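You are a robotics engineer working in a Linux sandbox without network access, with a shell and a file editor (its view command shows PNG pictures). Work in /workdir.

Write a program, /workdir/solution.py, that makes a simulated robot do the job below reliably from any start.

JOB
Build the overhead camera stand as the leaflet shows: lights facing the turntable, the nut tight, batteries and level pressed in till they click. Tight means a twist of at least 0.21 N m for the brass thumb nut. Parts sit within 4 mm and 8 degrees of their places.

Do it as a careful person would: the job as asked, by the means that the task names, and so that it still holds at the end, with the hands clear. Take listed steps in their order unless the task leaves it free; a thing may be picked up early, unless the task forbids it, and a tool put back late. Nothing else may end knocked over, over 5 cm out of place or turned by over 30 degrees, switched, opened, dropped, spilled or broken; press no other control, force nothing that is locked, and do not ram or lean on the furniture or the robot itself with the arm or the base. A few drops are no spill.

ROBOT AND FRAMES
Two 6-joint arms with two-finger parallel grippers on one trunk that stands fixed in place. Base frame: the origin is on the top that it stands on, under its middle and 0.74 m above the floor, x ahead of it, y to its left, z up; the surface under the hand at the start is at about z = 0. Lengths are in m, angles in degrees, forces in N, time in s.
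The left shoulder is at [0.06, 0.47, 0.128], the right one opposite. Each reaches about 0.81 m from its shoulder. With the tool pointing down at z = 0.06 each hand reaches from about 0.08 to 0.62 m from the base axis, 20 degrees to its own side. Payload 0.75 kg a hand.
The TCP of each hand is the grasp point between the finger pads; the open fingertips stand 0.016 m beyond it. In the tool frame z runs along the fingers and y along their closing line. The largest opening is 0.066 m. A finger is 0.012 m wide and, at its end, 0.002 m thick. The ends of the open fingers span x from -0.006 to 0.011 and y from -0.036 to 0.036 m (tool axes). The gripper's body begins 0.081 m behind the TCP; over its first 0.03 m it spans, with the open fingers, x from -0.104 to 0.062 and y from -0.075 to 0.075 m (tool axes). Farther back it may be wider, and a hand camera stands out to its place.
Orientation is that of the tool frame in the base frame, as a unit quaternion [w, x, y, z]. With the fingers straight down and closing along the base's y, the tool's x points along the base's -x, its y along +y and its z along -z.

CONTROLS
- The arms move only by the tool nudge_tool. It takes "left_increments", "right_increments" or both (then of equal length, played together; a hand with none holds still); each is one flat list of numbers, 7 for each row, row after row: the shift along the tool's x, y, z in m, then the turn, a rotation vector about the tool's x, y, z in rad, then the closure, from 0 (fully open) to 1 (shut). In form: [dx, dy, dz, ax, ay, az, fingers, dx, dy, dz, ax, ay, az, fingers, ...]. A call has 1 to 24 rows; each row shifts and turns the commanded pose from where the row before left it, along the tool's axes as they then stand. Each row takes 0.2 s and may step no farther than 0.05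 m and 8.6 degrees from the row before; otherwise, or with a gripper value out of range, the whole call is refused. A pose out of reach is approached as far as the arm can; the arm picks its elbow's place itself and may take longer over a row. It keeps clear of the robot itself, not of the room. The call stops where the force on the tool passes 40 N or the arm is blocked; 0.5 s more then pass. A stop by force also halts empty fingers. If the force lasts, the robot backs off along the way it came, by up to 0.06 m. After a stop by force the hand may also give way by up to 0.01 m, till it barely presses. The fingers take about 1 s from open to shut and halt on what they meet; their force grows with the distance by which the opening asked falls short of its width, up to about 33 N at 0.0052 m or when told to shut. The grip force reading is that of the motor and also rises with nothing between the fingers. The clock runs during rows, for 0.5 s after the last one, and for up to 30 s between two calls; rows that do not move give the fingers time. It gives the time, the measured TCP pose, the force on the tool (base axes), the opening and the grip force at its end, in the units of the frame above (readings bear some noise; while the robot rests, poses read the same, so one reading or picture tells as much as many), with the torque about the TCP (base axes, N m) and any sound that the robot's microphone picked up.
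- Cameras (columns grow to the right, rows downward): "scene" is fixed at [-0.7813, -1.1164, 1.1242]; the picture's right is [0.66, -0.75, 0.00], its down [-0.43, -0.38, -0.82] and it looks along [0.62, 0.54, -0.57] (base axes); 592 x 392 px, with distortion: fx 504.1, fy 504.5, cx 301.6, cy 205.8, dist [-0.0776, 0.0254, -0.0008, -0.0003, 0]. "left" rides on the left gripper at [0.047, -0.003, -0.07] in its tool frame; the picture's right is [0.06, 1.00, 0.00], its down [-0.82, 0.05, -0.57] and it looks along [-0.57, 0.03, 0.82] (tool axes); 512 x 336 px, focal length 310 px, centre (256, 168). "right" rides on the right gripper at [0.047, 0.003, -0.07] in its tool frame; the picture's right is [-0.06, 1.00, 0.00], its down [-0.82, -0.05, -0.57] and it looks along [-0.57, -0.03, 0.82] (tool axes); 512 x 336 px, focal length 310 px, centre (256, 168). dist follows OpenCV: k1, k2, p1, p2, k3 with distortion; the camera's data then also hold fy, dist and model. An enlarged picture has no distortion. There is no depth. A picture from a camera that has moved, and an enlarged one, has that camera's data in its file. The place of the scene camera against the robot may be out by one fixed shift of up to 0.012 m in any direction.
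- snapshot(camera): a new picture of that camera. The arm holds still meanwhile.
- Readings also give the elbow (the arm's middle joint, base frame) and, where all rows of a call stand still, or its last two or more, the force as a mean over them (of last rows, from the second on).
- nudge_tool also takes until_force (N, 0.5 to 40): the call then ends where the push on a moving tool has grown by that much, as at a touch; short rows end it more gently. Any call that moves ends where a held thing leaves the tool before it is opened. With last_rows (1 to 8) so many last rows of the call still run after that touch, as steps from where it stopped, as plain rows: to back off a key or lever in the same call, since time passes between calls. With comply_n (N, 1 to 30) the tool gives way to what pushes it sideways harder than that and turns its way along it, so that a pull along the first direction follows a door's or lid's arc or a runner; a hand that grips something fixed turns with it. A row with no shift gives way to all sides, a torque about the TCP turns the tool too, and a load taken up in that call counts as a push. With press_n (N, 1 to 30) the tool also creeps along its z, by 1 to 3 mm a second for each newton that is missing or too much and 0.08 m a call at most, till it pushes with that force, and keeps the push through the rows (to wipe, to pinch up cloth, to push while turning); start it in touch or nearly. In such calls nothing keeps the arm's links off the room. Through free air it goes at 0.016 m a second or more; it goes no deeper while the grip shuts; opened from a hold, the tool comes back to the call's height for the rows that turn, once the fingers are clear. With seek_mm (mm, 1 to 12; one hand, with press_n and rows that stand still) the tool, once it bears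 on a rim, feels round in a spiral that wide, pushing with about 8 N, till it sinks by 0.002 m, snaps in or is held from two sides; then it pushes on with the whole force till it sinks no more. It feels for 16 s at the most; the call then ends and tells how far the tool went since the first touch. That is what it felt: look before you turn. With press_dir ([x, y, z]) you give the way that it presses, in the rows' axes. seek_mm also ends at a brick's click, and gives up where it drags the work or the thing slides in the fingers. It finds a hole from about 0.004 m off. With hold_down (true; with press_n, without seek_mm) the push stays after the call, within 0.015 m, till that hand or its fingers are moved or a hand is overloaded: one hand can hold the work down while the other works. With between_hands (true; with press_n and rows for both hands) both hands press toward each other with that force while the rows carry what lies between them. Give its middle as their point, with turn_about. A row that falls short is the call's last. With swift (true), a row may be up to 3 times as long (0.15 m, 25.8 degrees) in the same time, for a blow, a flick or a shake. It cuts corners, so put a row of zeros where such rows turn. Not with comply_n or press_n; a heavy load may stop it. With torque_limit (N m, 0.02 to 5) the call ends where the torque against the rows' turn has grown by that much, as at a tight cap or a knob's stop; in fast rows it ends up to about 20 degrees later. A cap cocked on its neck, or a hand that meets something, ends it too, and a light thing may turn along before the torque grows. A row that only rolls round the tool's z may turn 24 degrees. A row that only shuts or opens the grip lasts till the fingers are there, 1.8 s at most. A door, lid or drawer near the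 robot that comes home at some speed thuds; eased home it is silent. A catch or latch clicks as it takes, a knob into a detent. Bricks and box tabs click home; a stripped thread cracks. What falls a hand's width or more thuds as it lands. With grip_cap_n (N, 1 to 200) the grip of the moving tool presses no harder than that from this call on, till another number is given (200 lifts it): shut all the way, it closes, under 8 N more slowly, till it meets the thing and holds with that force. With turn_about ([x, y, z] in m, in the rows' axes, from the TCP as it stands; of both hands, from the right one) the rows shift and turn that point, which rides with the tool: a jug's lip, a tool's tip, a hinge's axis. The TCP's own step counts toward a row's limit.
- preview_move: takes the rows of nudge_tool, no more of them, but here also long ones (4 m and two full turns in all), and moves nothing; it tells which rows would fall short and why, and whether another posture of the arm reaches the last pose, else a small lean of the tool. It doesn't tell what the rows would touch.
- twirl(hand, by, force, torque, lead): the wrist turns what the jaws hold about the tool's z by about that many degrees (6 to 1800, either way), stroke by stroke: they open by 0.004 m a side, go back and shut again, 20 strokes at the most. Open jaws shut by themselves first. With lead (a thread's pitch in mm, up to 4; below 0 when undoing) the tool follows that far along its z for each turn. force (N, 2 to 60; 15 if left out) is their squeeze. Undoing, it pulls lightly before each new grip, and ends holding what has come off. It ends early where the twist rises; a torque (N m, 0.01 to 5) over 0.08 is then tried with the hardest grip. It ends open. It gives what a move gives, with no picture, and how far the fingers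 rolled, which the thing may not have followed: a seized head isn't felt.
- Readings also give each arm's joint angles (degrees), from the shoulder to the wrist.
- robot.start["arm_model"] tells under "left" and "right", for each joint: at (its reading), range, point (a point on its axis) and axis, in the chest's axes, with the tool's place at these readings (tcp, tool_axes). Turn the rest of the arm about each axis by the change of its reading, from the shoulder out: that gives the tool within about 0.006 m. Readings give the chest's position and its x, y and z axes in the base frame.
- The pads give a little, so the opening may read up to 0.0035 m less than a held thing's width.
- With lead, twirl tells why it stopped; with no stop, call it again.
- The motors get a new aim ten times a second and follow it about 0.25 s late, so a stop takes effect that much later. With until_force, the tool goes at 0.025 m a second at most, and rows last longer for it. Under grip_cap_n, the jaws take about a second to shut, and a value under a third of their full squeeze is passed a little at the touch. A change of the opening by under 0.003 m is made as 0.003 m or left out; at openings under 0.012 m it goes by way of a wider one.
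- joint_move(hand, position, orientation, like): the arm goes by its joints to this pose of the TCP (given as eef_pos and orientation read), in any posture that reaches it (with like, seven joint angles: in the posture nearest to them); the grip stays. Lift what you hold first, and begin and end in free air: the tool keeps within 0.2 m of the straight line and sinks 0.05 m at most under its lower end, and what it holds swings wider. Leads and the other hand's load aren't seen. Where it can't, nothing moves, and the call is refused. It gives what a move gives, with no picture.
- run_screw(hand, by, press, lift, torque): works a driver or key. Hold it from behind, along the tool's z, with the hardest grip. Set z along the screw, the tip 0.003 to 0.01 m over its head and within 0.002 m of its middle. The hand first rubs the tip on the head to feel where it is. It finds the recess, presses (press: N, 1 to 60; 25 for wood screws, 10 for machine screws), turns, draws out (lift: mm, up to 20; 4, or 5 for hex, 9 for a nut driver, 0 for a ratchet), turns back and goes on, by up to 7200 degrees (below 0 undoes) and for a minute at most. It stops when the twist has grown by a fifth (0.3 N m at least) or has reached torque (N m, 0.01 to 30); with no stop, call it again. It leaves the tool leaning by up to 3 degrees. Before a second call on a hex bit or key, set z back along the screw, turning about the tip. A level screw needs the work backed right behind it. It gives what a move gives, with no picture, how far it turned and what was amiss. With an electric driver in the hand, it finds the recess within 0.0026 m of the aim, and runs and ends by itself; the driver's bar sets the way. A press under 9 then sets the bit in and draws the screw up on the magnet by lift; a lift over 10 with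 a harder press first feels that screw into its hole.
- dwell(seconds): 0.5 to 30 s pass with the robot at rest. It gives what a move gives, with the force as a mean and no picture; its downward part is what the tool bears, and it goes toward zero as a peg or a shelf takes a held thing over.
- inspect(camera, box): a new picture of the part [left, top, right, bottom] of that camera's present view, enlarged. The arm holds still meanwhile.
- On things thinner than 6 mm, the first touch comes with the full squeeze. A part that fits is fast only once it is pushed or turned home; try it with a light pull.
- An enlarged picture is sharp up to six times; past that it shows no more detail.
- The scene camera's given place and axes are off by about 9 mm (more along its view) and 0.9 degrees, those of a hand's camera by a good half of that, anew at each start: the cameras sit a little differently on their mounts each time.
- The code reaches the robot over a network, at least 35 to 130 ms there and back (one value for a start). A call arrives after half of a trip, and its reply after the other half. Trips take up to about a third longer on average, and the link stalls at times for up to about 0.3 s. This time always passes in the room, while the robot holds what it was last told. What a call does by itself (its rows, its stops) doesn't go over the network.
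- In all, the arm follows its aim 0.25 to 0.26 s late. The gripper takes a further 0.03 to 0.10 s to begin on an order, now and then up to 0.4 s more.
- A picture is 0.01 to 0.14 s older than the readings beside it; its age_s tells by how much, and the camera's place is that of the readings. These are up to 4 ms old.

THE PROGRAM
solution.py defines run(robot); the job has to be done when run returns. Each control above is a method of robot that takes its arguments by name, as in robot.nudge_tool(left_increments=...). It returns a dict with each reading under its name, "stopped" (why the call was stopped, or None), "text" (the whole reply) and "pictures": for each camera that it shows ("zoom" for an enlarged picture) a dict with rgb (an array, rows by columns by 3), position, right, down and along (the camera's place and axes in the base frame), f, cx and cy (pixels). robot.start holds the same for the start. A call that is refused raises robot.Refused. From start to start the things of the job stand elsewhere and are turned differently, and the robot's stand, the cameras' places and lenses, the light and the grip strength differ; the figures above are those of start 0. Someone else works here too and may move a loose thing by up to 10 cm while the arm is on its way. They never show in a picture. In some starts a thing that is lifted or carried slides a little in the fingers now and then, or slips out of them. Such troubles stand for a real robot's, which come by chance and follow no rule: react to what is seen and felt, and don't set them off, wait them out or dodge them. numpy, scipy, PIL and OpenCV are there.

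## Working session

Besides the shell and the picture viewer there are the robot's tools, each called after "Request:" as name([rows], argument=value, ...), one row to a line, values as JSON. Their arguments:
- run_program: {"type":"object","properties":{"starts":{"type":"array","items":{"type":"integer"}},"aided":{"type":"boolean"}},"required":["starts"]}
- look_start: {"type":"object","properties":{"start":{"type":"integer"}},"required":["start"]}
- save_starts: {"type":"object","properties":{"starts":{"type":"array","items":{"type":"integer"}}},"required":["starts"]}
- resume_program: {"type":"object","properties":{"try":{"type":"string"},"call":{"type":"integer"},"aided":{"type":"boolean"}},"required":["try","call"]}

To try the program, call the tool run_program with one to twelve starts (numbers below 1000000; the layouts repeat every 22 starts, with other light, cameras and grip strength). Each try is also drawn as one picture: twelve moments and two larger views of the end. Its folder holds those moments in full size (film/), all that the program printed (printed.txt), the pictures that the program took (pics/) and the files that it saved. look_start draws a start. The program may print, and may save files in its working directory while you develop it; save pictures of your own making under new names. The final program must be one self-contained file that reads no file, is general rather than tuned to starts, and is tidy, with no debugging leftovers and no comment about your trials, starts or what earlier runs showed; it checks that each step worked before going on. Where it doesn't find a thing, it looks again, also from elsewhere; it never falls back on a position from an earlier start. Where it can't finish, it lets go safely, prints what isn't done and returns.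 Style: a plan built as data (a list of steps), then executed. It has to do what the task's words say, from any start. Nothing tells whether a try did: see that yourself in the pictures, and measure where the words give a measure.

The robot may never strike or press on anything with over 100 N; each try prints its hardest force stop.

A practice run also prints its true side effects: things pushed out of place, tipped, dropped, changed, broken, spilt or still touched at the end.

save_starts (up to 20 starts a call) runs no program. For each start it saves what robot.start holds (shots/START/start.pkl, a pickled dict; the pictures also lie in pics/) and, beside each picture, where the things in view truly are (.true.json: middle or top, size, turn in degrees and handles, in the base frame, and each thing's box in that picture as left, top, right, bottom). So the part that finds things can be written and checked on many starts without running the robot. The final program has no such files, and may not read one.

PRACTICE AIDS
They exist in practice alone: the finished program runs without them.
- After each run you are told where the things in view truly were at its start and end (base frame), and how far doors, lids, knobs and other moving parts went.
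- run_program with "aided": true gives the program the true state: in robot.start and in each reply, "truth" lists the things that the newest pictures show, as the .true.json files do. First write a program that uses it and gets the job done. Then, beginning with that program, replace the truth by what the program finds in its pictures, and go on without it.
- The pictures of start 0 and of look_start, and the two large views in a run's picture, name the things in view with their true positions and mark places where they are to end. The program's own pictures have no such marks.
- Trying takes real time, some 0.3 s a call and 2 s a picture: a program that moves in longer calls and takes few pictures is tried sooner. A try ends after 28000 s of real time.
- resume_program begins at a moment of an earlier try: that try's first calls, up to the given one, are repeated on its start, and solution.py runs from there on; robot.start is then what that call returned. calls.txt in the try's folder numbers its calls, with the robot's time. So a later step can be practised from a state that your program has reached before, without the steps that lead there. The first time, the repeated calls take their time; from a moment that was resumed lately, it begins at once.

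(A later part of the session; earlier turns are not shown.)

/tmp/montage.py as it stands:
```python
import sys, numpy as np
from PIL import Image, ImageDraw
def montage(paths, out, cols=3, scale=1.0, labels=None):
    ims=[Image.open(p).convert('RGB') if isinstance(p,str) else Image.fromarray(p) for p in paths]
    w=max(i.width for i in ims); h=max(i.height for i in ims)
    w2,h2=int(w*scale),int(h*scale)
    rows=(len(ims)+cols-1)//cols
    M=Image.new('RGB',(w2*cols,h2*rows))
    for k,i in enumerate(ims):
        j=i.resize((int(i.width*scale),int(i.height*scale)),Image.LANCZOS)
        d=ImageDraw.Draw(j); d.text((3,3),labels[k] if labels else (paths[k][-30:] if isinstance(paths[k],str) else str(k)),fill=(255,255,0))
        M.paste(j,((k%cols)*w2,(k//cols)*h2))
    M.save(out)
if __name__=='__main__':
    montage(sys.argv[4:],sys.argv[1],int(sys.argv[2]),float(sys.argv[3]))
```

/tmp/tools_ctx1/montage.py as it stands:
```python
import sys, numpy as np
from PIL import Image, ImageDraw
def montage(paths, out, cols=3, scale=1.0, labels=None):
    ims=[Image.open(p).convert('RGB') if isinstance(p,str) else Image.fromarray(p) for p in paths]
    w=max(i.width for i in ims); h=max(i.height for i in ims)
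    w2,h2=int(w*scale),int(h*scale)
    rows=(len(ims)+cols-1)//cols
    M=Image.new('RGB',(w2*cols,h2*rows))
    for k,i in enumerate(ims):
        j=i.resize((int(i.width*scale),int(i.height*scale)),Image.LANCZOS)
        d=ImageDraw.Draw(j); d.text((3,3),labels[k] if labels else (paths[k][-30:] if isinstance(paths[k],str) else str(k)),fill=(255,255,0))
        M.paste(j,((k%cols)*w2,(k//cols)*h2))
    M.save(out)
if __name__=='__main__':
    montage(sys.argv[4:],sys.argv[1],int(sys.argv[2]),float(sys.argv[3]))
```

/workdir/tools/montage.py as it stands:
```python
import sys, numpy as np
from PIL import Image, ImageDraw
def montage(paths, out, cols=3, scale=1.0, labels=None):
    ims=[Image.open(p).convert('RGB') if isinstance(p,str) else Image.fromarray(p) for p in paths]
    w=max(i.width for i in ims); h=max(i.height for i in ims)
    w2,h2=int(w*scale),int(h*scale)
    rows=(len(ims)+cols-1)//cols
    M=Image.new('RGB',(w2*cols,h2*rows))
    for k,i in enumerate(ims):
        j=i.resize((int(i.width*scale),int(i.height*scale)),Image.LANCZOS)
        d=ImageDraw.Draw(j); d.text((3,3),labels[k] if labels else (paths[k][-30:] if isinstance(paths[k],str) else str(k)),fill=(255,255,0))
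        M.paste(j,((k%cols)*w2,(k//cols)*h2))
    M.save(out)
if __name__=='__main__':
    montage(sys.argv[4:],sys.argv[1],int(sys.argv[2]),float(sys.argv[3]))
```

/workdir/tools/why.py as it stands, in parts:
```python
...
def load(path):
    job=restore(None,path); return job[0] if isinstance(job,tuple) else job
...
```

```bash
cd /workdir && ls runs/047_start132 runs/047_start132/film && python3 - <<'E'
from PIL import Image
import glob
im=Image.open('runs/047_start132/film.png'); print(im.size)
E
```

```text
runs/047_start132:
calls.txt
film
film.png
pics
printed.txt
solution.py

runs/047_start132/film:
00_0s.png
01_57s.png
02_123s.png
03_239s.png
04_374s.png
05_589s.png
06_924s.png
07_1147s.png
08_1414s.png
09_1743s.png
10_2144s.png
11_2568s.png
(1280, 1000)
```

View /workdir/runs/047_start135/film.png

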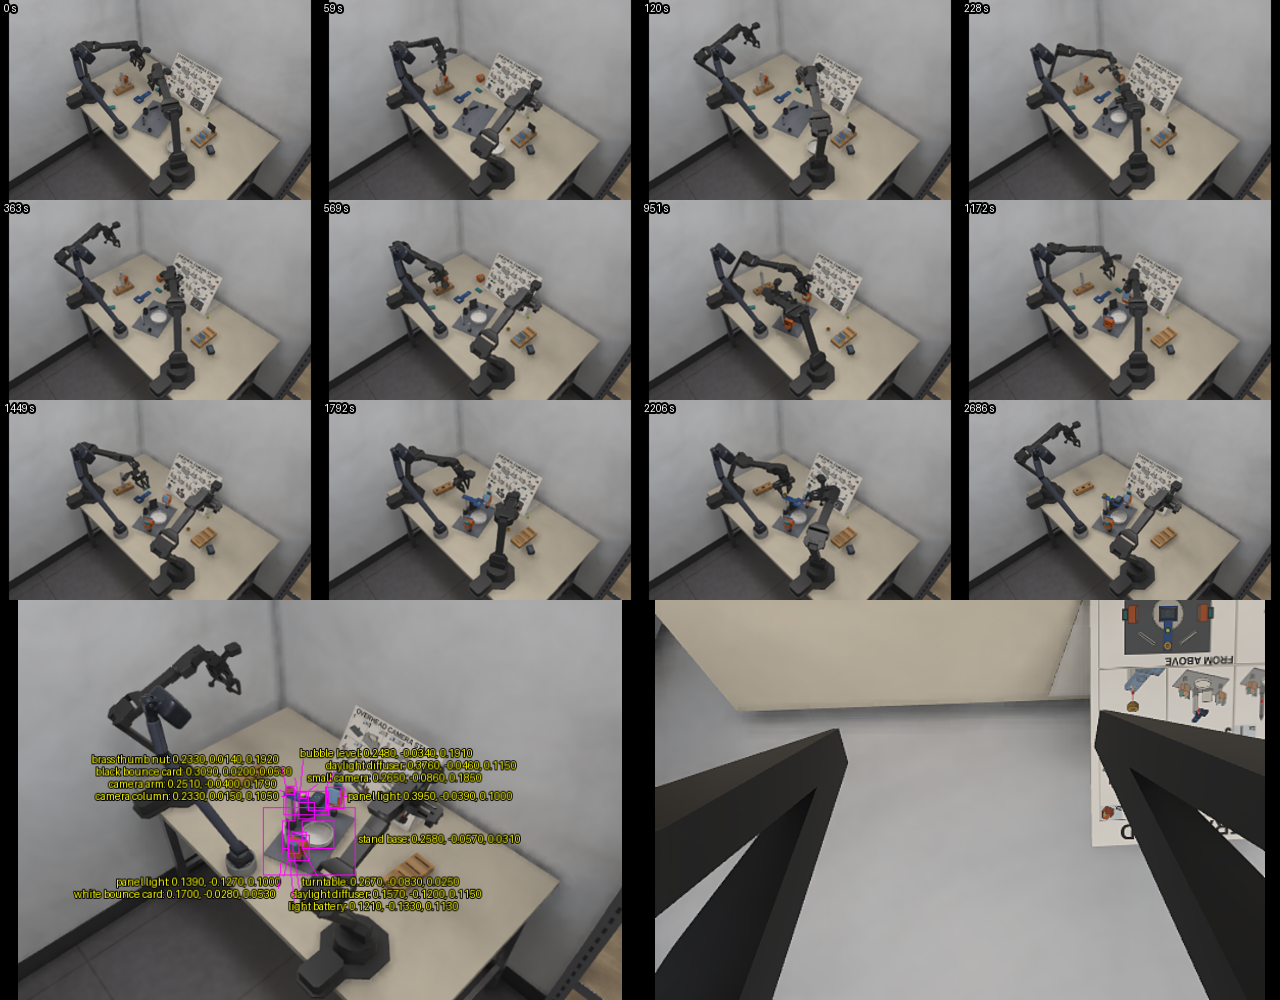

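```bash
cd /workdir && cat > /tmp/m47.py <<'E'
import numpy as np
# start: base(x,y,yaw), parts
D={
132:((309,-63,-88),dict(turn=(281,-64),col=(385,-61),arm=(327,-64),cam=(278,-66),white=(360,11,54),black=(368,-135,53),nut=(384,-63),level=(334,-64),lights=[(276,71),(288,-200)],diff=[(287,-180),(278,51)],bat=[(275,89),(288,-218)])),
133:((249,-118,-158),dict(turn=(239,-93),col=(277,-188),arm=(256,-134),cam=(239,-89),white=(338,-142,53),black=(200,-193,54),nut=(277,-187),level=(259,-141),lights=[(364,-42),(113,-142)],diff=[(346,-49)],bat=[(381,-35)])),
134:((272,-16,-92),dict(turn=(244,-15),col=(348,-18),arm=(290,-17),cam=(242,-16),white=(328,55,54),black=(318,-88,53),nut=(346,-19),level=(297,-17),lights=[(249,121),(240,-150)],diff=[(240,-130),(247,101)],bat=[(249,139)])),
135:((258,-57,19),dict(turn=(267,-83),col=(233,15),arm=(251,-40),cam=(265,-86),white=(170,-28,53),black=(309,20,53),nut=(233,14),level=(248,-34),lights=[(395,-39),(139,-127)],diff=[(376,-46),(157,-120)],bat=[(121,-133)])),
136:((318,180,-90),dict(turn=(290,180),col=(394,180),arm=(336,181),cam=(288,182),white=(371,251,54),black=(371,108,54),nut=(392,181),level=(342,181),lights=[(290,315),(290,45)],diff=[(290,64),(291,296)],bat=[(290,334)])),
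137:((333,38,87),dict(turn=(361,37),col=(257,44),arm=(315,41),cam=(364,36),white=(274,-33,53),black=(288,112,53),nut=(259,45),level=(308,41),lights=[(353,-99),(369,172)],diff=[(367,152),(354,-79)],bat=[(352,-117),(370,190)])),
138:((312,-19,-90),dict(turn=(284,-19),col=(388,-19),arm=(330,-18),cam=(282,-18),white=(367,56,53),black=(368,-92,53),nut=(386,-19),level=(336,-19),lights=[(284,-154),(284,116)],diff=[(284,-135),(285,97)],bat=[(284,-173)])),
139:((339,47,-77),dict(turn=(312,41),col=(413,65),arm=(355,55),cam=(308,47),white=(376,131,53),black=(407,-11,54),nut=(411,65),level=(362,56),lights=[(281,172),(343,-91)],diff=[(339,-72),(285,153)],bat=[(277,190)])),
140:((301,82,-90),dict(turn=(273,83),col=(377,83),arm=(319,84),cam=(271,85),white=(353,155,54),black=(357,8,53),nut=(376,83),level=(326,84),lights=[(274,-53),(273,218)],diff=[(274,-33),(274,198)],bat=[(273,236)])),
141:((303,-24,-84),dict(turn=(275,-28),col=(379,-16),arm=(321,-23),cam=(273,-28),white=(347,52,54),black=(363,-89,54),nut=(377,-17),level=(328,-22),lights=[(290,-162),(261,107)],diff=[(262,87),(288,-142)],bat=[(259,126)])),
}
for s,((x,y,a),p) in D.items():
    L=np.array(p['lights'],float); 
    t=np.radians(a); R=np.array([[np.cos(t),np.sin(t)],[-np.sin(t),np.cos(t)]])
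    loc=lambda q:R@(np.array(q[:2],float)-(x,y))
    # refine frame with lights (symmetric) and turntable
    l=sorted((loc(q) for q in L),key=lambda v:v[0]); d=l[1]-l[0]; dt=np.arctan2(d[1],d[0])
    t+=dt; R=np.array([[np.cos(t),np.sin(t)],[-np.sin(t),np.cos(t)]])
    off=np.mean([loc(L[0]),loc(L[1]),loc(p['turn'])],0)-(0,-27.5)
    f=lambda q:loc(q)-off
    out=[]
    for k,n in dict(col=(0,77.5),cam=(0,-27.5),nut=(0,77.5),level=(0,27.5)).items():
        out.append('%s %.1f'%(k,np.linalg.norm(f(p[k])-n)))
    for k,sx in (('white',-1),('black',1)):
        e=f(p[k])-(72*sx,52.5); ang=np.radians(-35*sx); u=np.array([np.cos(ang),np.sin(ang)]); v=np.array([-u[1],u[0]])
        out.append('%s along %+.1f across %+.1f z%d'%(k,e@u,e@v,p[k][2]))
    print(s,' | '.join(out))
E
python3 /tmp/m47.py
python3 tools/montage.py /tmp/ends47.png 4 0.8 $(for s in 132 133 134 135 136 137 138 139 140 141; do ls runs/047_start$s/film/11_*.png; done) && python3 -c "
from PIL import Image; print(Image.open('/tmp/ends47.png').size)"
```

```text
132 col 2.0 | cam 4.0 | nut 4.2 | level 3.4 | white along +1.1 across +1.2 z54 | black along +0.2 across +3.9 z53
133 col 1.9 | cam 3.3 | nut 2.9 | level 2.4 | white along +0.1 across +3.5 z53 | black along +1.4 across +0.0 z54
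134 col 1.3 | cam 2.7 | nut 3.4 | level 2.4 | white along +0.4 across +1.3 z54 | black along +1.3 across -3.9 z53
135 col 1.3 | cam 3.6 | nut 2.3 | level 3.2 | white along +0.5 across +4.0 z53 | black along -1.2 across +3.8 z53
136 col 1.0 | cam 2.8 | nut 3.2 | level 3.2 | white along +1.4 across +0.2 z54 | black along -0.6 across +0.8 z54
137 col 1.4 | cam 3.1 | nut 3.5 | level 2.2 | white along -0.6 across +3.8 z53 | black along +0.6 across -2.8 z53
138 col 1.0 | cam 2.2 | nut 3.0 | level 3.0 | white along -0.7 across +4.2 z53 | black along -1.5 across +3.9 z53
139 col 1.2 | cam 7.5 | nut 3.2 | level 4.5 | white along +0.7 across +3.2 z53 | black along -0.3 across +0.5 z54
140 col 1.3 | cam 3.3 | nut 2.3 | level 2.6 | white along -0.1 across -0.0 z54 | black along +0.5 across +4.5 z53
141 col 0.8 | cam 2.4 | nut 2.8 | level 2.0 | white along +0.3 across -0.4 z54 | black along -1.7 across -0.4 z54
(2048, 960)
```

```bash
cd /workdir && ls start0 start0/pics shots | head -40; python3 - <<'E'
import json,glob
f=sorted(glob.glob('/workdir/shots/*/pics/*scene*.true.json'))[:1] or sorted(glob.glob('/workdir/**/*.true.json',recursive=True))[:1]
print(f); d=json.load(open(f[0])); print(json.dumps(d)[:1800])
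E
ls src; wc -l src/*.py
```

```text
shots:
0
1
10
11
12
13
14
15
16
17
18
19
2
3
32
4
5
6
7
8
9

start0:
pics

start0/pics:
000_left.json
000_left.png
000_right.json
000_right.png
000_scene.json
000_scene.png
['/workdir/shots/0/pics/000_scene.true.json']
{"time_s": 0.0, "things": [{"name": "stand base", "centre": [0.309, -0.063, 0.031], "size": [0.3, 0.205, 0.061], "yaw": -88.0, "tilt": 0, "foot_top_z": [0.0, 0.061], "box": [245, 187, 335, 243]}, {"name": "turntable", "centre": [0.075, -0.29, 0.014], "size": [0.11, 0.11, 0.028], "yaw": 117.0, "tilt": 0, "foot_top_z": [0.0, 0.028], "box": [276, 257, 310, 284]}, {"name": "camera column", "centre": [0.255, 0.37, 0.1], "size": [0.02, 0.02, 0.187], "yaw": -93.0, "tilt": 0, "foot_top_z": [0.006, 0.193], "box": [201, 138, 210, 175]}, {"name": "camera arm", "centre": [0.369, 0.149, 0.009], "size": [0.064, 0.146, 0.018], "yaw": 93.0, "tilt": 0, "foot_top_z": [0.0, 0.019], "box": [249, 174, 282, 197]}, {"name": "small camera", "centre": [0.487, -0.317, 0.025], "size": [0.056, 0.038, 0.05], "yaw": 124.0, "tilt": 0, "foot_top_z": [0.0, 0.05], "box": [367, 208, 383, 220]}, {"name": "light post", "centre": [0.2, 0.373, 0.046], "size": [0.012, 0.012, 0.08], "yaw": -93.0, "tilt": 0, "foot_top_z": [0.006, 0.086], "box": [193, 166, 198, 180]}, {"name": "panel light", "centre": [0.41, 0.428, 0.025], "size": [0.056, 0.055, 0.05], "yaw": -120.0, "tilt": 0, "foot_top_z": [0.0, 0.05], "box": [219, 147, 234, 165]}, {"name": "daylight diffuser", "centre": [0.278, -0.425, 0.038], "size": [0.048, 0.004, 0.064], "yaw": -66.0, "tilt": 0, "foot_top_z": [0.006, 0.07], "box": [357, 245, 373, 259]}, {"name": "light post", "centre": [0.309, 0.367, 0.046], "size": [0.012, 0.012, 0.08], "yaw": -93.0, "tilt": 0, "foot_top_z": [0.006, 0.086], "box": [215,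 156, 220, 170]}, {"name": "panel light", "centre": [0.316, 0.243, 0.025], "size": [0.056, 0.055, 0.05], "yaw": -170.0, "tilt": 0, "foot_top_z": [0.0, 0.05], "box": [229, 170, 248, 188]}, {"name": "daylight diffuser", "centre": [0.318, -0.407, 0.038], "size
a_geometry.py
b_kinematics.py
c_shapes.py
d_parts.py
e_vision.py
f_arm.py
g_cell.py
h_find.py
head.txt
i_route.py
j_survey.py
k_skills.py
l_nut.py
m_mend.py
p_plan.py
q_run.py
    90 src/a_geometry.py
    50 src/b_kinematics.py
   272 src/c_shapes.py
   156 src/d_parts.py
   272 src/e_vision.py
   210 src/f_arm.py
   252 src/g_cell.py
   406 src/h_find.py
   176 src/i_route.py
   199 src/j_survey.py
   251 src/k_skills.py
   113 src/l_nut.py
   153 src/m_mend.py
    24 src/p_plan.py
   130 src/q_run.py
  2754 total
```

View /tmp/ends47.png

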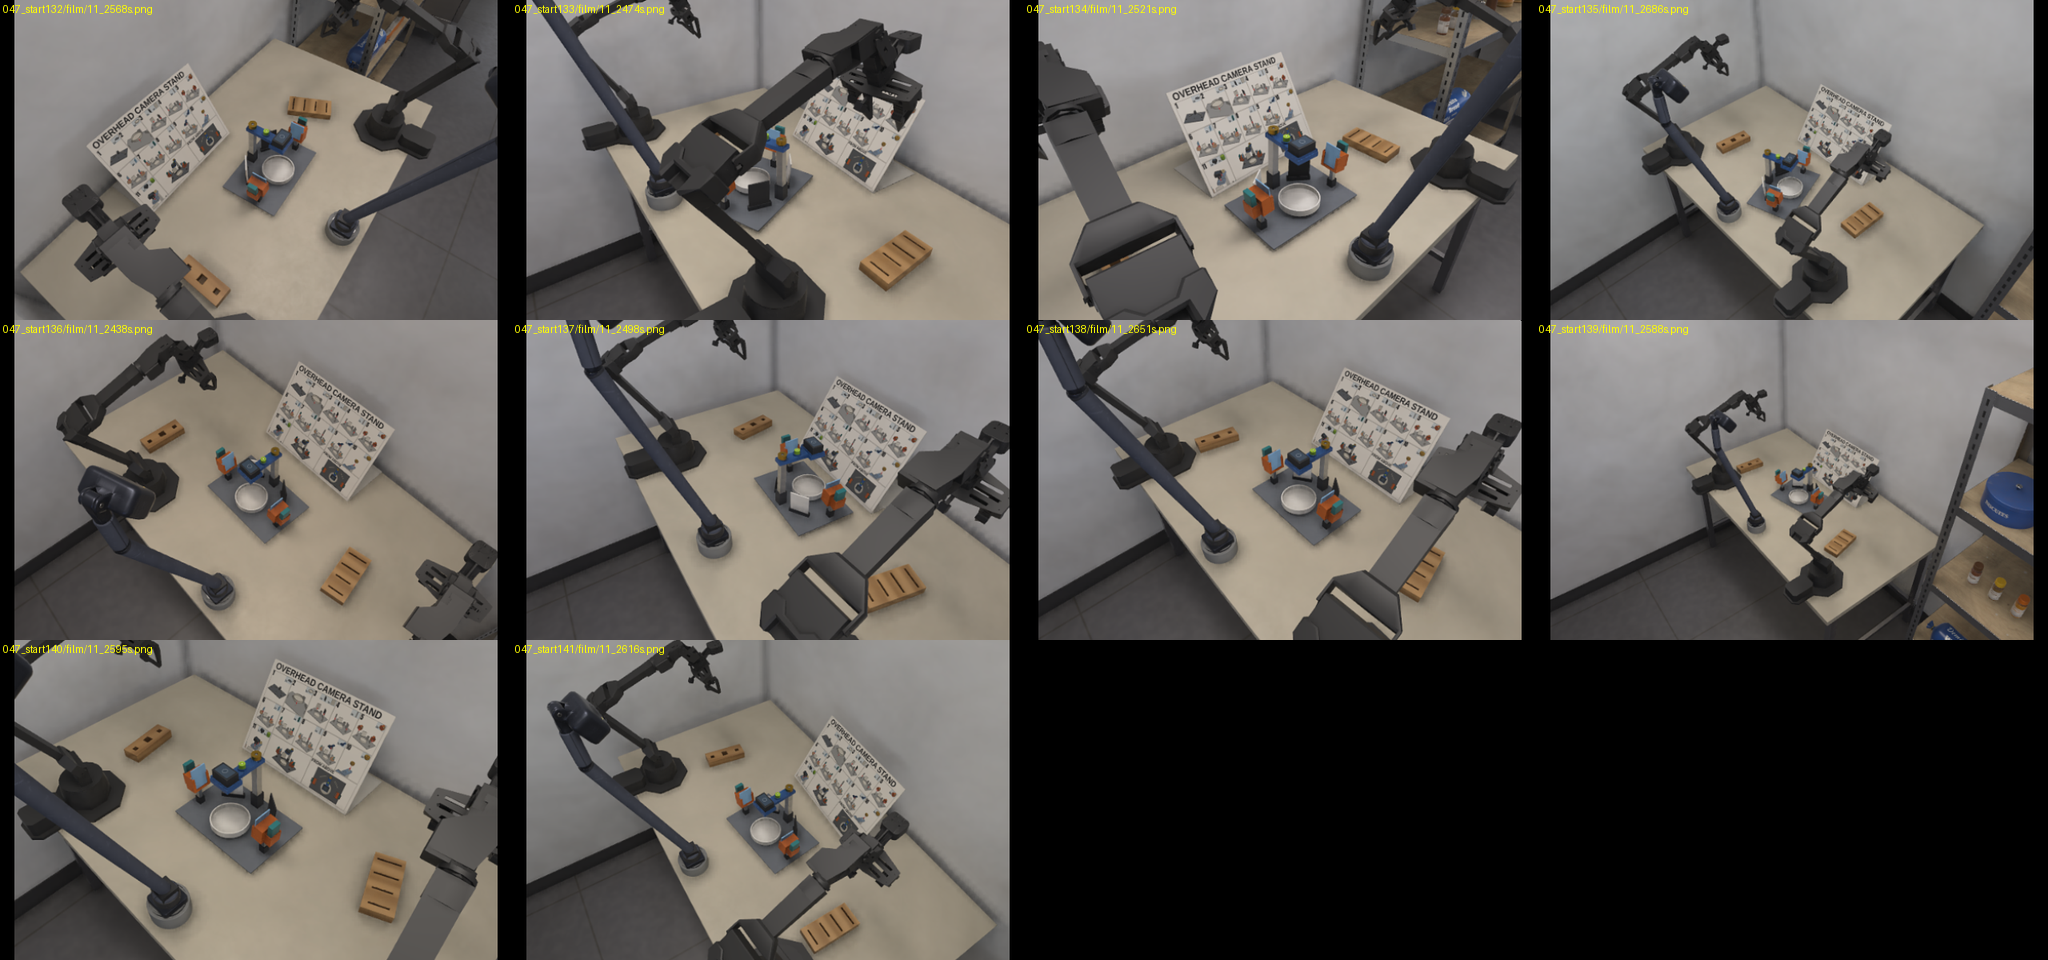

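View /workdir/start0/pics/000_scene.png

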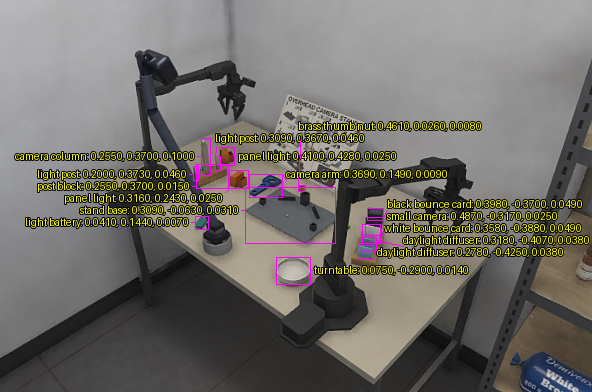

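```bash
cd /workdir; cat src/p_plan.py src/q_run.py src/l_nut.py
```

```text
# ---------------------------------------------------------------- the plan

# A part goes to its seat on an earlier part. It meets the seat's mouth, and then a catch or thread, that much higher.
# A light sits loosely on its post, and tips back under a battery's weight.
Step = namedtuple("Step", "title kind on seat mouth finish catch tips", defaults=[None, 0, None])
TIPS_BACK = shift(z=-18) @ turn("x", 5.5) @ shift(z=18)
PLAN = [
    Step("turntable", TURNTABLE, "base", shift(*PIN, 11), 8),
    Step("white card", WHITE_CARD, "base", shift(-72, 52.5, 11) @ turn("z", 35), 14),
    Step("black card", BLACK_CARD, "base", shift(72, 52.5, 11) @ turn("z", -35), 14),
    Step("left post", POST, "base", shift(-125, -27.5, 11), 25),
    Step("right post", POST, "base", shift(125, -27.5, 11), 25),
    Step("left light", LIGHT, "left post", shift(z=64) @ turn("z", -90), 16),
    Step("right light", LIGHT, "right post", shift(z=64) @ turn("z", 90), 16),
    Step("left diffuser", DIFFUSER, "left light", shift(0, 15.9, 5.2), 45),
    Step("right diffuser", DIFFUSER, "right light", shift(0, 15.9, 5.2), 45),
    Step("left battery", BATTERY, "left light", shift(0, -23.5, 12), 24, "click", 8, TIPS_BACK),
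    Step("right battery", BATTERY, "right light", shift(0, -23.5, 12), 24, "click", 8, TIPS_BACK),
    Step("column", COLUMN, "base", shift(0, 77.5, 11), 50),
    Step("arm", BRACKET, "column", shift(z=161.5) @ turn("z", 180), 26),
    Step("nut", NUT, "column", shift(z=173.5), 13.5, "tighten", 6.5),
    Step("camera", CAMERA, "arm", shift(0, 105, -10), 22),
    Step("level", LEVEL, "arm", shift(0, 50, 12), 5, "click", 3),
]
# ---------------------------------------------------------------- carrying the plan out

MOST_TROUBLES, MOST_PUSHES = 12, 3


class Job:
    def __init__(self, robot):
        self.cell, self.parts = Cell(robot), {}
        self.clicks_before, self.pushes = Counter(), Counter()

    def undone(self):
        return [step for step in PLAN if step.title not in self.parts or not self.parts[step.title].built]

    def seat_of(self, step):
        return Frame(step.seat, None, self.cell.base if step.on == "base" else self.parts[step.on])

    def part_for(self, step):
        """Of two like parts, a step takes the one on the side of its seat."""
        if step.title not in self.parts:
            side = (self.seat_of(step).world() - self.cell.base.world() @ shift(*PIN))[1, 3]
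            spare = [each for each in self.cell.things if each.kind is step.kind and each not in self.parts.values()]
            self.parts[step.title] = max(spare, key=lambda thing: side * thing.middle()[1])
        return self.parts[step.title]

    def height_in_seat(self, step):
        """How high a step's part stands over its place; infinite if it isn't in line with it, or still held."""
        thing, seat = self.part_for(step), self.seat_of(step).world()
        twin = thing.twins[np.argmin(angle_between(thing.world() @ thing.twins, seat))]
        offset = step_of(inverse(seat) @ thing.world() @ twin)
        turned = np.linalg.norm(offset[3:5] if len(thing.twins) >= 12 else offset[3:])
        if self.cell.holder(thing) or np.linalg.norm(offset[:2]) > 3 or turned > 9 or offset[2] < -9:
            return np.inf
        thing.turn_over(twin)
        return max(offset[2], 0)

    def clicks(self):
        return sum(arm.clicks for arm in self.cell.arms)

    def put_in(self, step):
        cell, seat = self.cell, self.seat_of(step)
        arm = bring(cell, self.part_for(step), seat.world(), step.mouth + 30)
        fitting = Fitting(cell, arm, seat, step.mouth, step.catch)
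        cell.shunned.append(fitting.over(0))
        self.clicks_before[step.title], self.pushes[step.title] = self.clicks(), 0
        fitting.enter()
        fitting.lower()
        if step.tips is not None:
            seat.parent.pose = seat.parent.expected @ step.tips
        fitting.release()

    def click_in(self, step):
        """Pushes a part till it is heard to click, or till it is all the way down and stays so without a sound."""
        while True:
            height, pushes = self.height_in_seat(step), self.pushes[step.title]
            clicked = self.clicks() > self.clicks_before[step.title]
            if height < 2.5 if clicked else height < 0.6 and pushes >= 2:
                print(f"The {step.title} " + ("clicked in." if clicked else "is all the way down, but made no click."))
                return
            if pushes == MOST_PUSHES or height > step.mouth:
                raise Trouble(f"the {step.title} doesn't click in")
            self.pushes[step.title] += 1
            push_home(self.cell, self.part_for(step), height)

    def carry_out(self, step):
        """Does what is left to do of a step, and checks that its part then sits in its place."""
        thing, on = self.part_for(step), self.seat_of(step).parent
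        if self.height_in_seat(step) > step.catch + 2 or self.pushes[step.title] == MOST_PUSHES:
            self.put_in(step)
        height = self.height_in_seat(step)
        if height > (max(step.mouth - 6, step.catch + 1.5) if step.finish == "click" else step.catch + 2):
            raise Trouble(f"the {step.title} didn't stay in its seat")
        pose = inverse(on.world()) @ thing.world()
        thing.anchor(shift(z=max((step.seat - pose)[2, 3], 0)) @ pose, spread(SEATED), on)
        if step.finish == "tighten":
            tighten(self.cell, thing, step.seat)
        if step.finish == "click":
            self.click_in(step)
        if self.height_in_seat(step) > 2.5:
            raise Trouble(f"the {step.title} isn't down in its seat")
        thing.built, thing.doubt = True, spread(SEATED)
        thing.expected = step.seat @ turn("z", heading(inverse(step.seat) @ thing.pose) * (len(thing.twins) >= 12))

    def inspect(self):
        """Looks the finished stand over."""
        for step in PLAN:
            if step.kind in (TURNTABLE, WHITE_CARD, BLACK_CARD, DIFFUSER, BATTERY, CAMERA, LEVEL):
                examine(self.cell, self.parts[step.title])

    def work(self):
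        """Goes through the plan, mending what goes wrong on the way."""
        trouble, troubles = None, Counter()
        while max(troubles.values(), default=0) <= MOST_TROUBLES:
            try:
                if trouble:
                    stubborn = self.undone() and troubles[len(self.undone())] % 4 == 3
                    mend(self.cell, trouble, self.part_for(self.undone()[0]) if stubborn else None)
                account_for(self.cell)
                trouble = None
                while self.undone():
                    self.carry_out(self.undone()[0])
                    self.cell.forget_setbacks()
                return self.inspect()
            except (Trouble, self.cell.robot.Refused) as caught:
                print("Trouble:", caught)
                trouble = caught
                troubles[len(self.undone())] += 1
        raise Failure(f"too many troubles, the last: {trouble}")

    def stand_clear(self):
        """Puts down what the hands still hold and parks them."""
        for arm in self.cell.arms:
            try:
                withdraw(self.cell, arm)
                if arm.held:
                    lay_aside(self.cell, arm)
                self.cell.travel(arm, PARKED)
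            except (Trouble, self.cell.robot.Refused) as trouble:
                print("Trouble:", trouble)


def run(robot):
    job = Job(robot)
    try:
        survey(job.cell)
        job.work()
    except (Failure, Trouble, robot.Refused) as failure:
        print("Giving up:", failure)
    job.stand_clear()
    left = [step.title for step in job.undone()]
    print("Not done: " + ", ".join(left) if left else "The camera stand is built.")
# ---------------------------------------------------------------- running the nut down

STROKE_STEP, WIDEST_ROLL = 5, 153
TIGHT, SURE_TWIST, AMPLE_TWIST = 0.21, 0.27, 0.32  # N m


def best_stroke(cell, axis, nut):
    """The arm, and its hand's poses about the nut's axis, for the best clockwise stroke from flat to flat."""
    strokes = []
    for arm in cell.arms:
        obstacles = cell.obstacles(arm, [nut], alone=True)
        for grip, _, _ in grips("y", NUT_FLATS, [(0, 0, 10.5)], tilts=range(0, 41, 8)):
            hands = turn("z", np.arange(0, -720, -STROKE_STEP)) @ grip
            joints = arm.kinematics.solve(axis @ hands)
            leeway = np.array([arm.leeway(arm.kinematics.solve(axis @ hands @ shift(z=-back))) for back in (0, 20, 40)])
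            fine = (leeway[0] > 6) & (leeway[1] > 4) & (np.abs(joints[:, 5]) < WIDEST_ROLL)
            if fine.any():
                fine[fine] = cell.room(arm, joints[fine], opening(NUT_FLATS), obstacles, enough=6) > 3
            fine[:-1] &= np.abs(np.diff(joints, axis=0)).max(1) < 3 * STROKE_STEP
            for first in range(0, len(hands) // 2, 30 // STROKE_STEP):
                angle = (np.argmin(np.r_[fine[first:], False]) - 1) * STROKE_STEP // 30 * 30
                if angle > 0 and leeway[2, first] > 2:
                    stroke = slice(first, first + angle // STROKE_STEP + 1)
                    cost = 200 / angle + (180 - lean(grip)) / 30 + np.mean(12 / leeway[1, stroke])
                    strokes.append((cost + cell.aversion(axis @ hands[first]), arm, hands[stroke]))
    if not strokes:
        raise Trouble("no hand can turn the nut")
    return min(strokes, key=lambda stroke: stroke[0])[1:]


def torque_about(arm, axis):
    return (arm.torque + np.cross((arm.frame.pose - axis)[:3, 3] / 1000, arm.force))[2]


def dry_stroke(arm, axis, length):
    """Makes the stroke in free air. Gives angles, and the torques that the joints' friction shows at them."""
    grip, angles, readings = inverse(axis) @ arm.goal_pose(), np.arange(15, length + 1, 15), []
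    for angle in angles:
        arm.move(arm.joints_for(axis @ turn("z", [7.5 - angle, -angle]) @ grip))
        readings.append(torque_about(arm, axis))
    return angles, np.convolve(np.pad(readings, 1, "edge"), np.ones(3) / 3, "valid")


def stroke(arm, axis, length, earlier):
    """Turns the gripped nut until the stroke ends, the twist is ample or the fingers slip.

    The twist is what the hand reads beyond its readings in the earlier strokes. Gives the angle and the highest twist.
    """
    arm.goal = 0.3 * arm.goal + 0.7 * arm.joints()
    arm.set_jaws(0)
    grip, gap, centre = inverse(axis) @ arm.goal_pose(), arm.gap, carry(inverse(arm.frame.pose), axis[:3, 3])
    if not NUT_FLATS - 3 < gap < NUT_FLATS + 2:
        return 0, 0.0
    angle, twist, peak, readings = 0, 0.0, 0.0, []
    while angle < length and peak < AMPLE_TWIST and (peak < TIGHT or twist > peak - 0.1):
        step = min(3 if twist > 0.08 else 12 if angle else 6, length - angle)
        angle += step
        arm.lean_on(PAD, -5 * UP)
        stopped = arm.follow(arm.joints_for(axis @ turn("z", [step / 2 - angle, -angle]) @ grip))
        readings.append((angle, torque_about(arm, axis)))
        twist = readings[-1][1] - np.median([np.interp(angle, *each) for each in earlier])
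        peak = max(peak, twist)
        aside = np.linalg.norm((carry(arm.frame.pose, centre) - axis[:3, 3])[:2])
        if stopped or abs(arm.gap - gap) > 1.2 or aside > 4:
            break
    if angle == length and peak < TIGHT:
        earlier.append(np.transpose(readings))
    return angle, peak


def tighten(cell, nut, seat):
    """Runs the nut down to its seat on the column, stroke by stroke.

    It is tight once it has stopped a stroke, and a fresh grip then meets the full twist straight away.
    """
    def axis():
        """The nut's frame, turned to the pair of flats that lies nearest to the first."""
        return nut.outer() @ shift(z=nut.pose[2, 3]) @ turn("z", flats + (heading(nut.pose) - flats + 15) % 30 - 15)

    flats = heading(nut.pose)
    arm, hands = best_stroke(cell, axis(), nut)
    angle = length = (len(hands) - 1) * STROKE_STEP
    back, watchers = shift(z=-20), [arm]
    cell.shunned.append(axis() @ hands[0])
    cell.travel(arm, arm.kinematics.solve(axis() @ hands[0] @ back @ back))
    arm.set_jaws(opening(NUT_FLATS))
    confirm(cell, [close_view(cell, arm, nut)], [nut], nut.middle())
    arm.settle(axis() @ hands[0] @ back @ back, axis() @ hands[0] @ back, PAD, 1.2)
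    course = arm.joints_for(np.concatenate([axis() @ hands[::6], axis() @ hands[::6] @ back @ back]))
    if cell.observe([arm.peer], carry(nut.world(), nut.shape.corners), course=course):
        watchers.append(arm.peer)
    else:
        cell.travel_alone(arm.peer, PARKED)
    earlier, unseen, stalls, twist = [dry_stroke(arm, axis(), length)], 0, 0, 0.0
    for _ in range(4000 // length + 4):
        arm.move(arm.joints_for(axis() @ hands[round(angle / STROKE_STEP)::-3] @ back))
        close_in(arm, axis() @ hands[0] @ back, axis() @ hands[0])
        met_before, (angle, twist) = twist > TIGHT, stroke(arm, axis(), length, earlier)
        arm.strain = np.zeros(6)
        arm.move([arm.goal])
        arm.set_jaws(opening(NUT_FLATS))
        arm.glide(arm.goal_pose() @ back)
        unseen += angle
        if unseen > 230 or angle < length or twist > TIGHT:
            nut.anchor(nut.pose @ turn("z", -(angle % 30)), spread((0.4, 0.4, 1.5, 1, 1, 8)), nut.parent)
            confirm(cell, [close_view(cell, each, nut) for each in watchers], [nut], nut.middle())
            unseen, stalls, down = 0, stalls + (angle < length), (nut.pose - seat)[2, 3] < 2
            if down and met_before and angle <= 45 and twist > (SURE_TWIST if stalls < 4 else TIGHT):
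                print(f"The nut holds a twist of {twist:.2f} N m.")
                return withdraw(cell, arm)
            if stalls > 6:
                break
    raise Trouble("the nut doesn't come tight")
```

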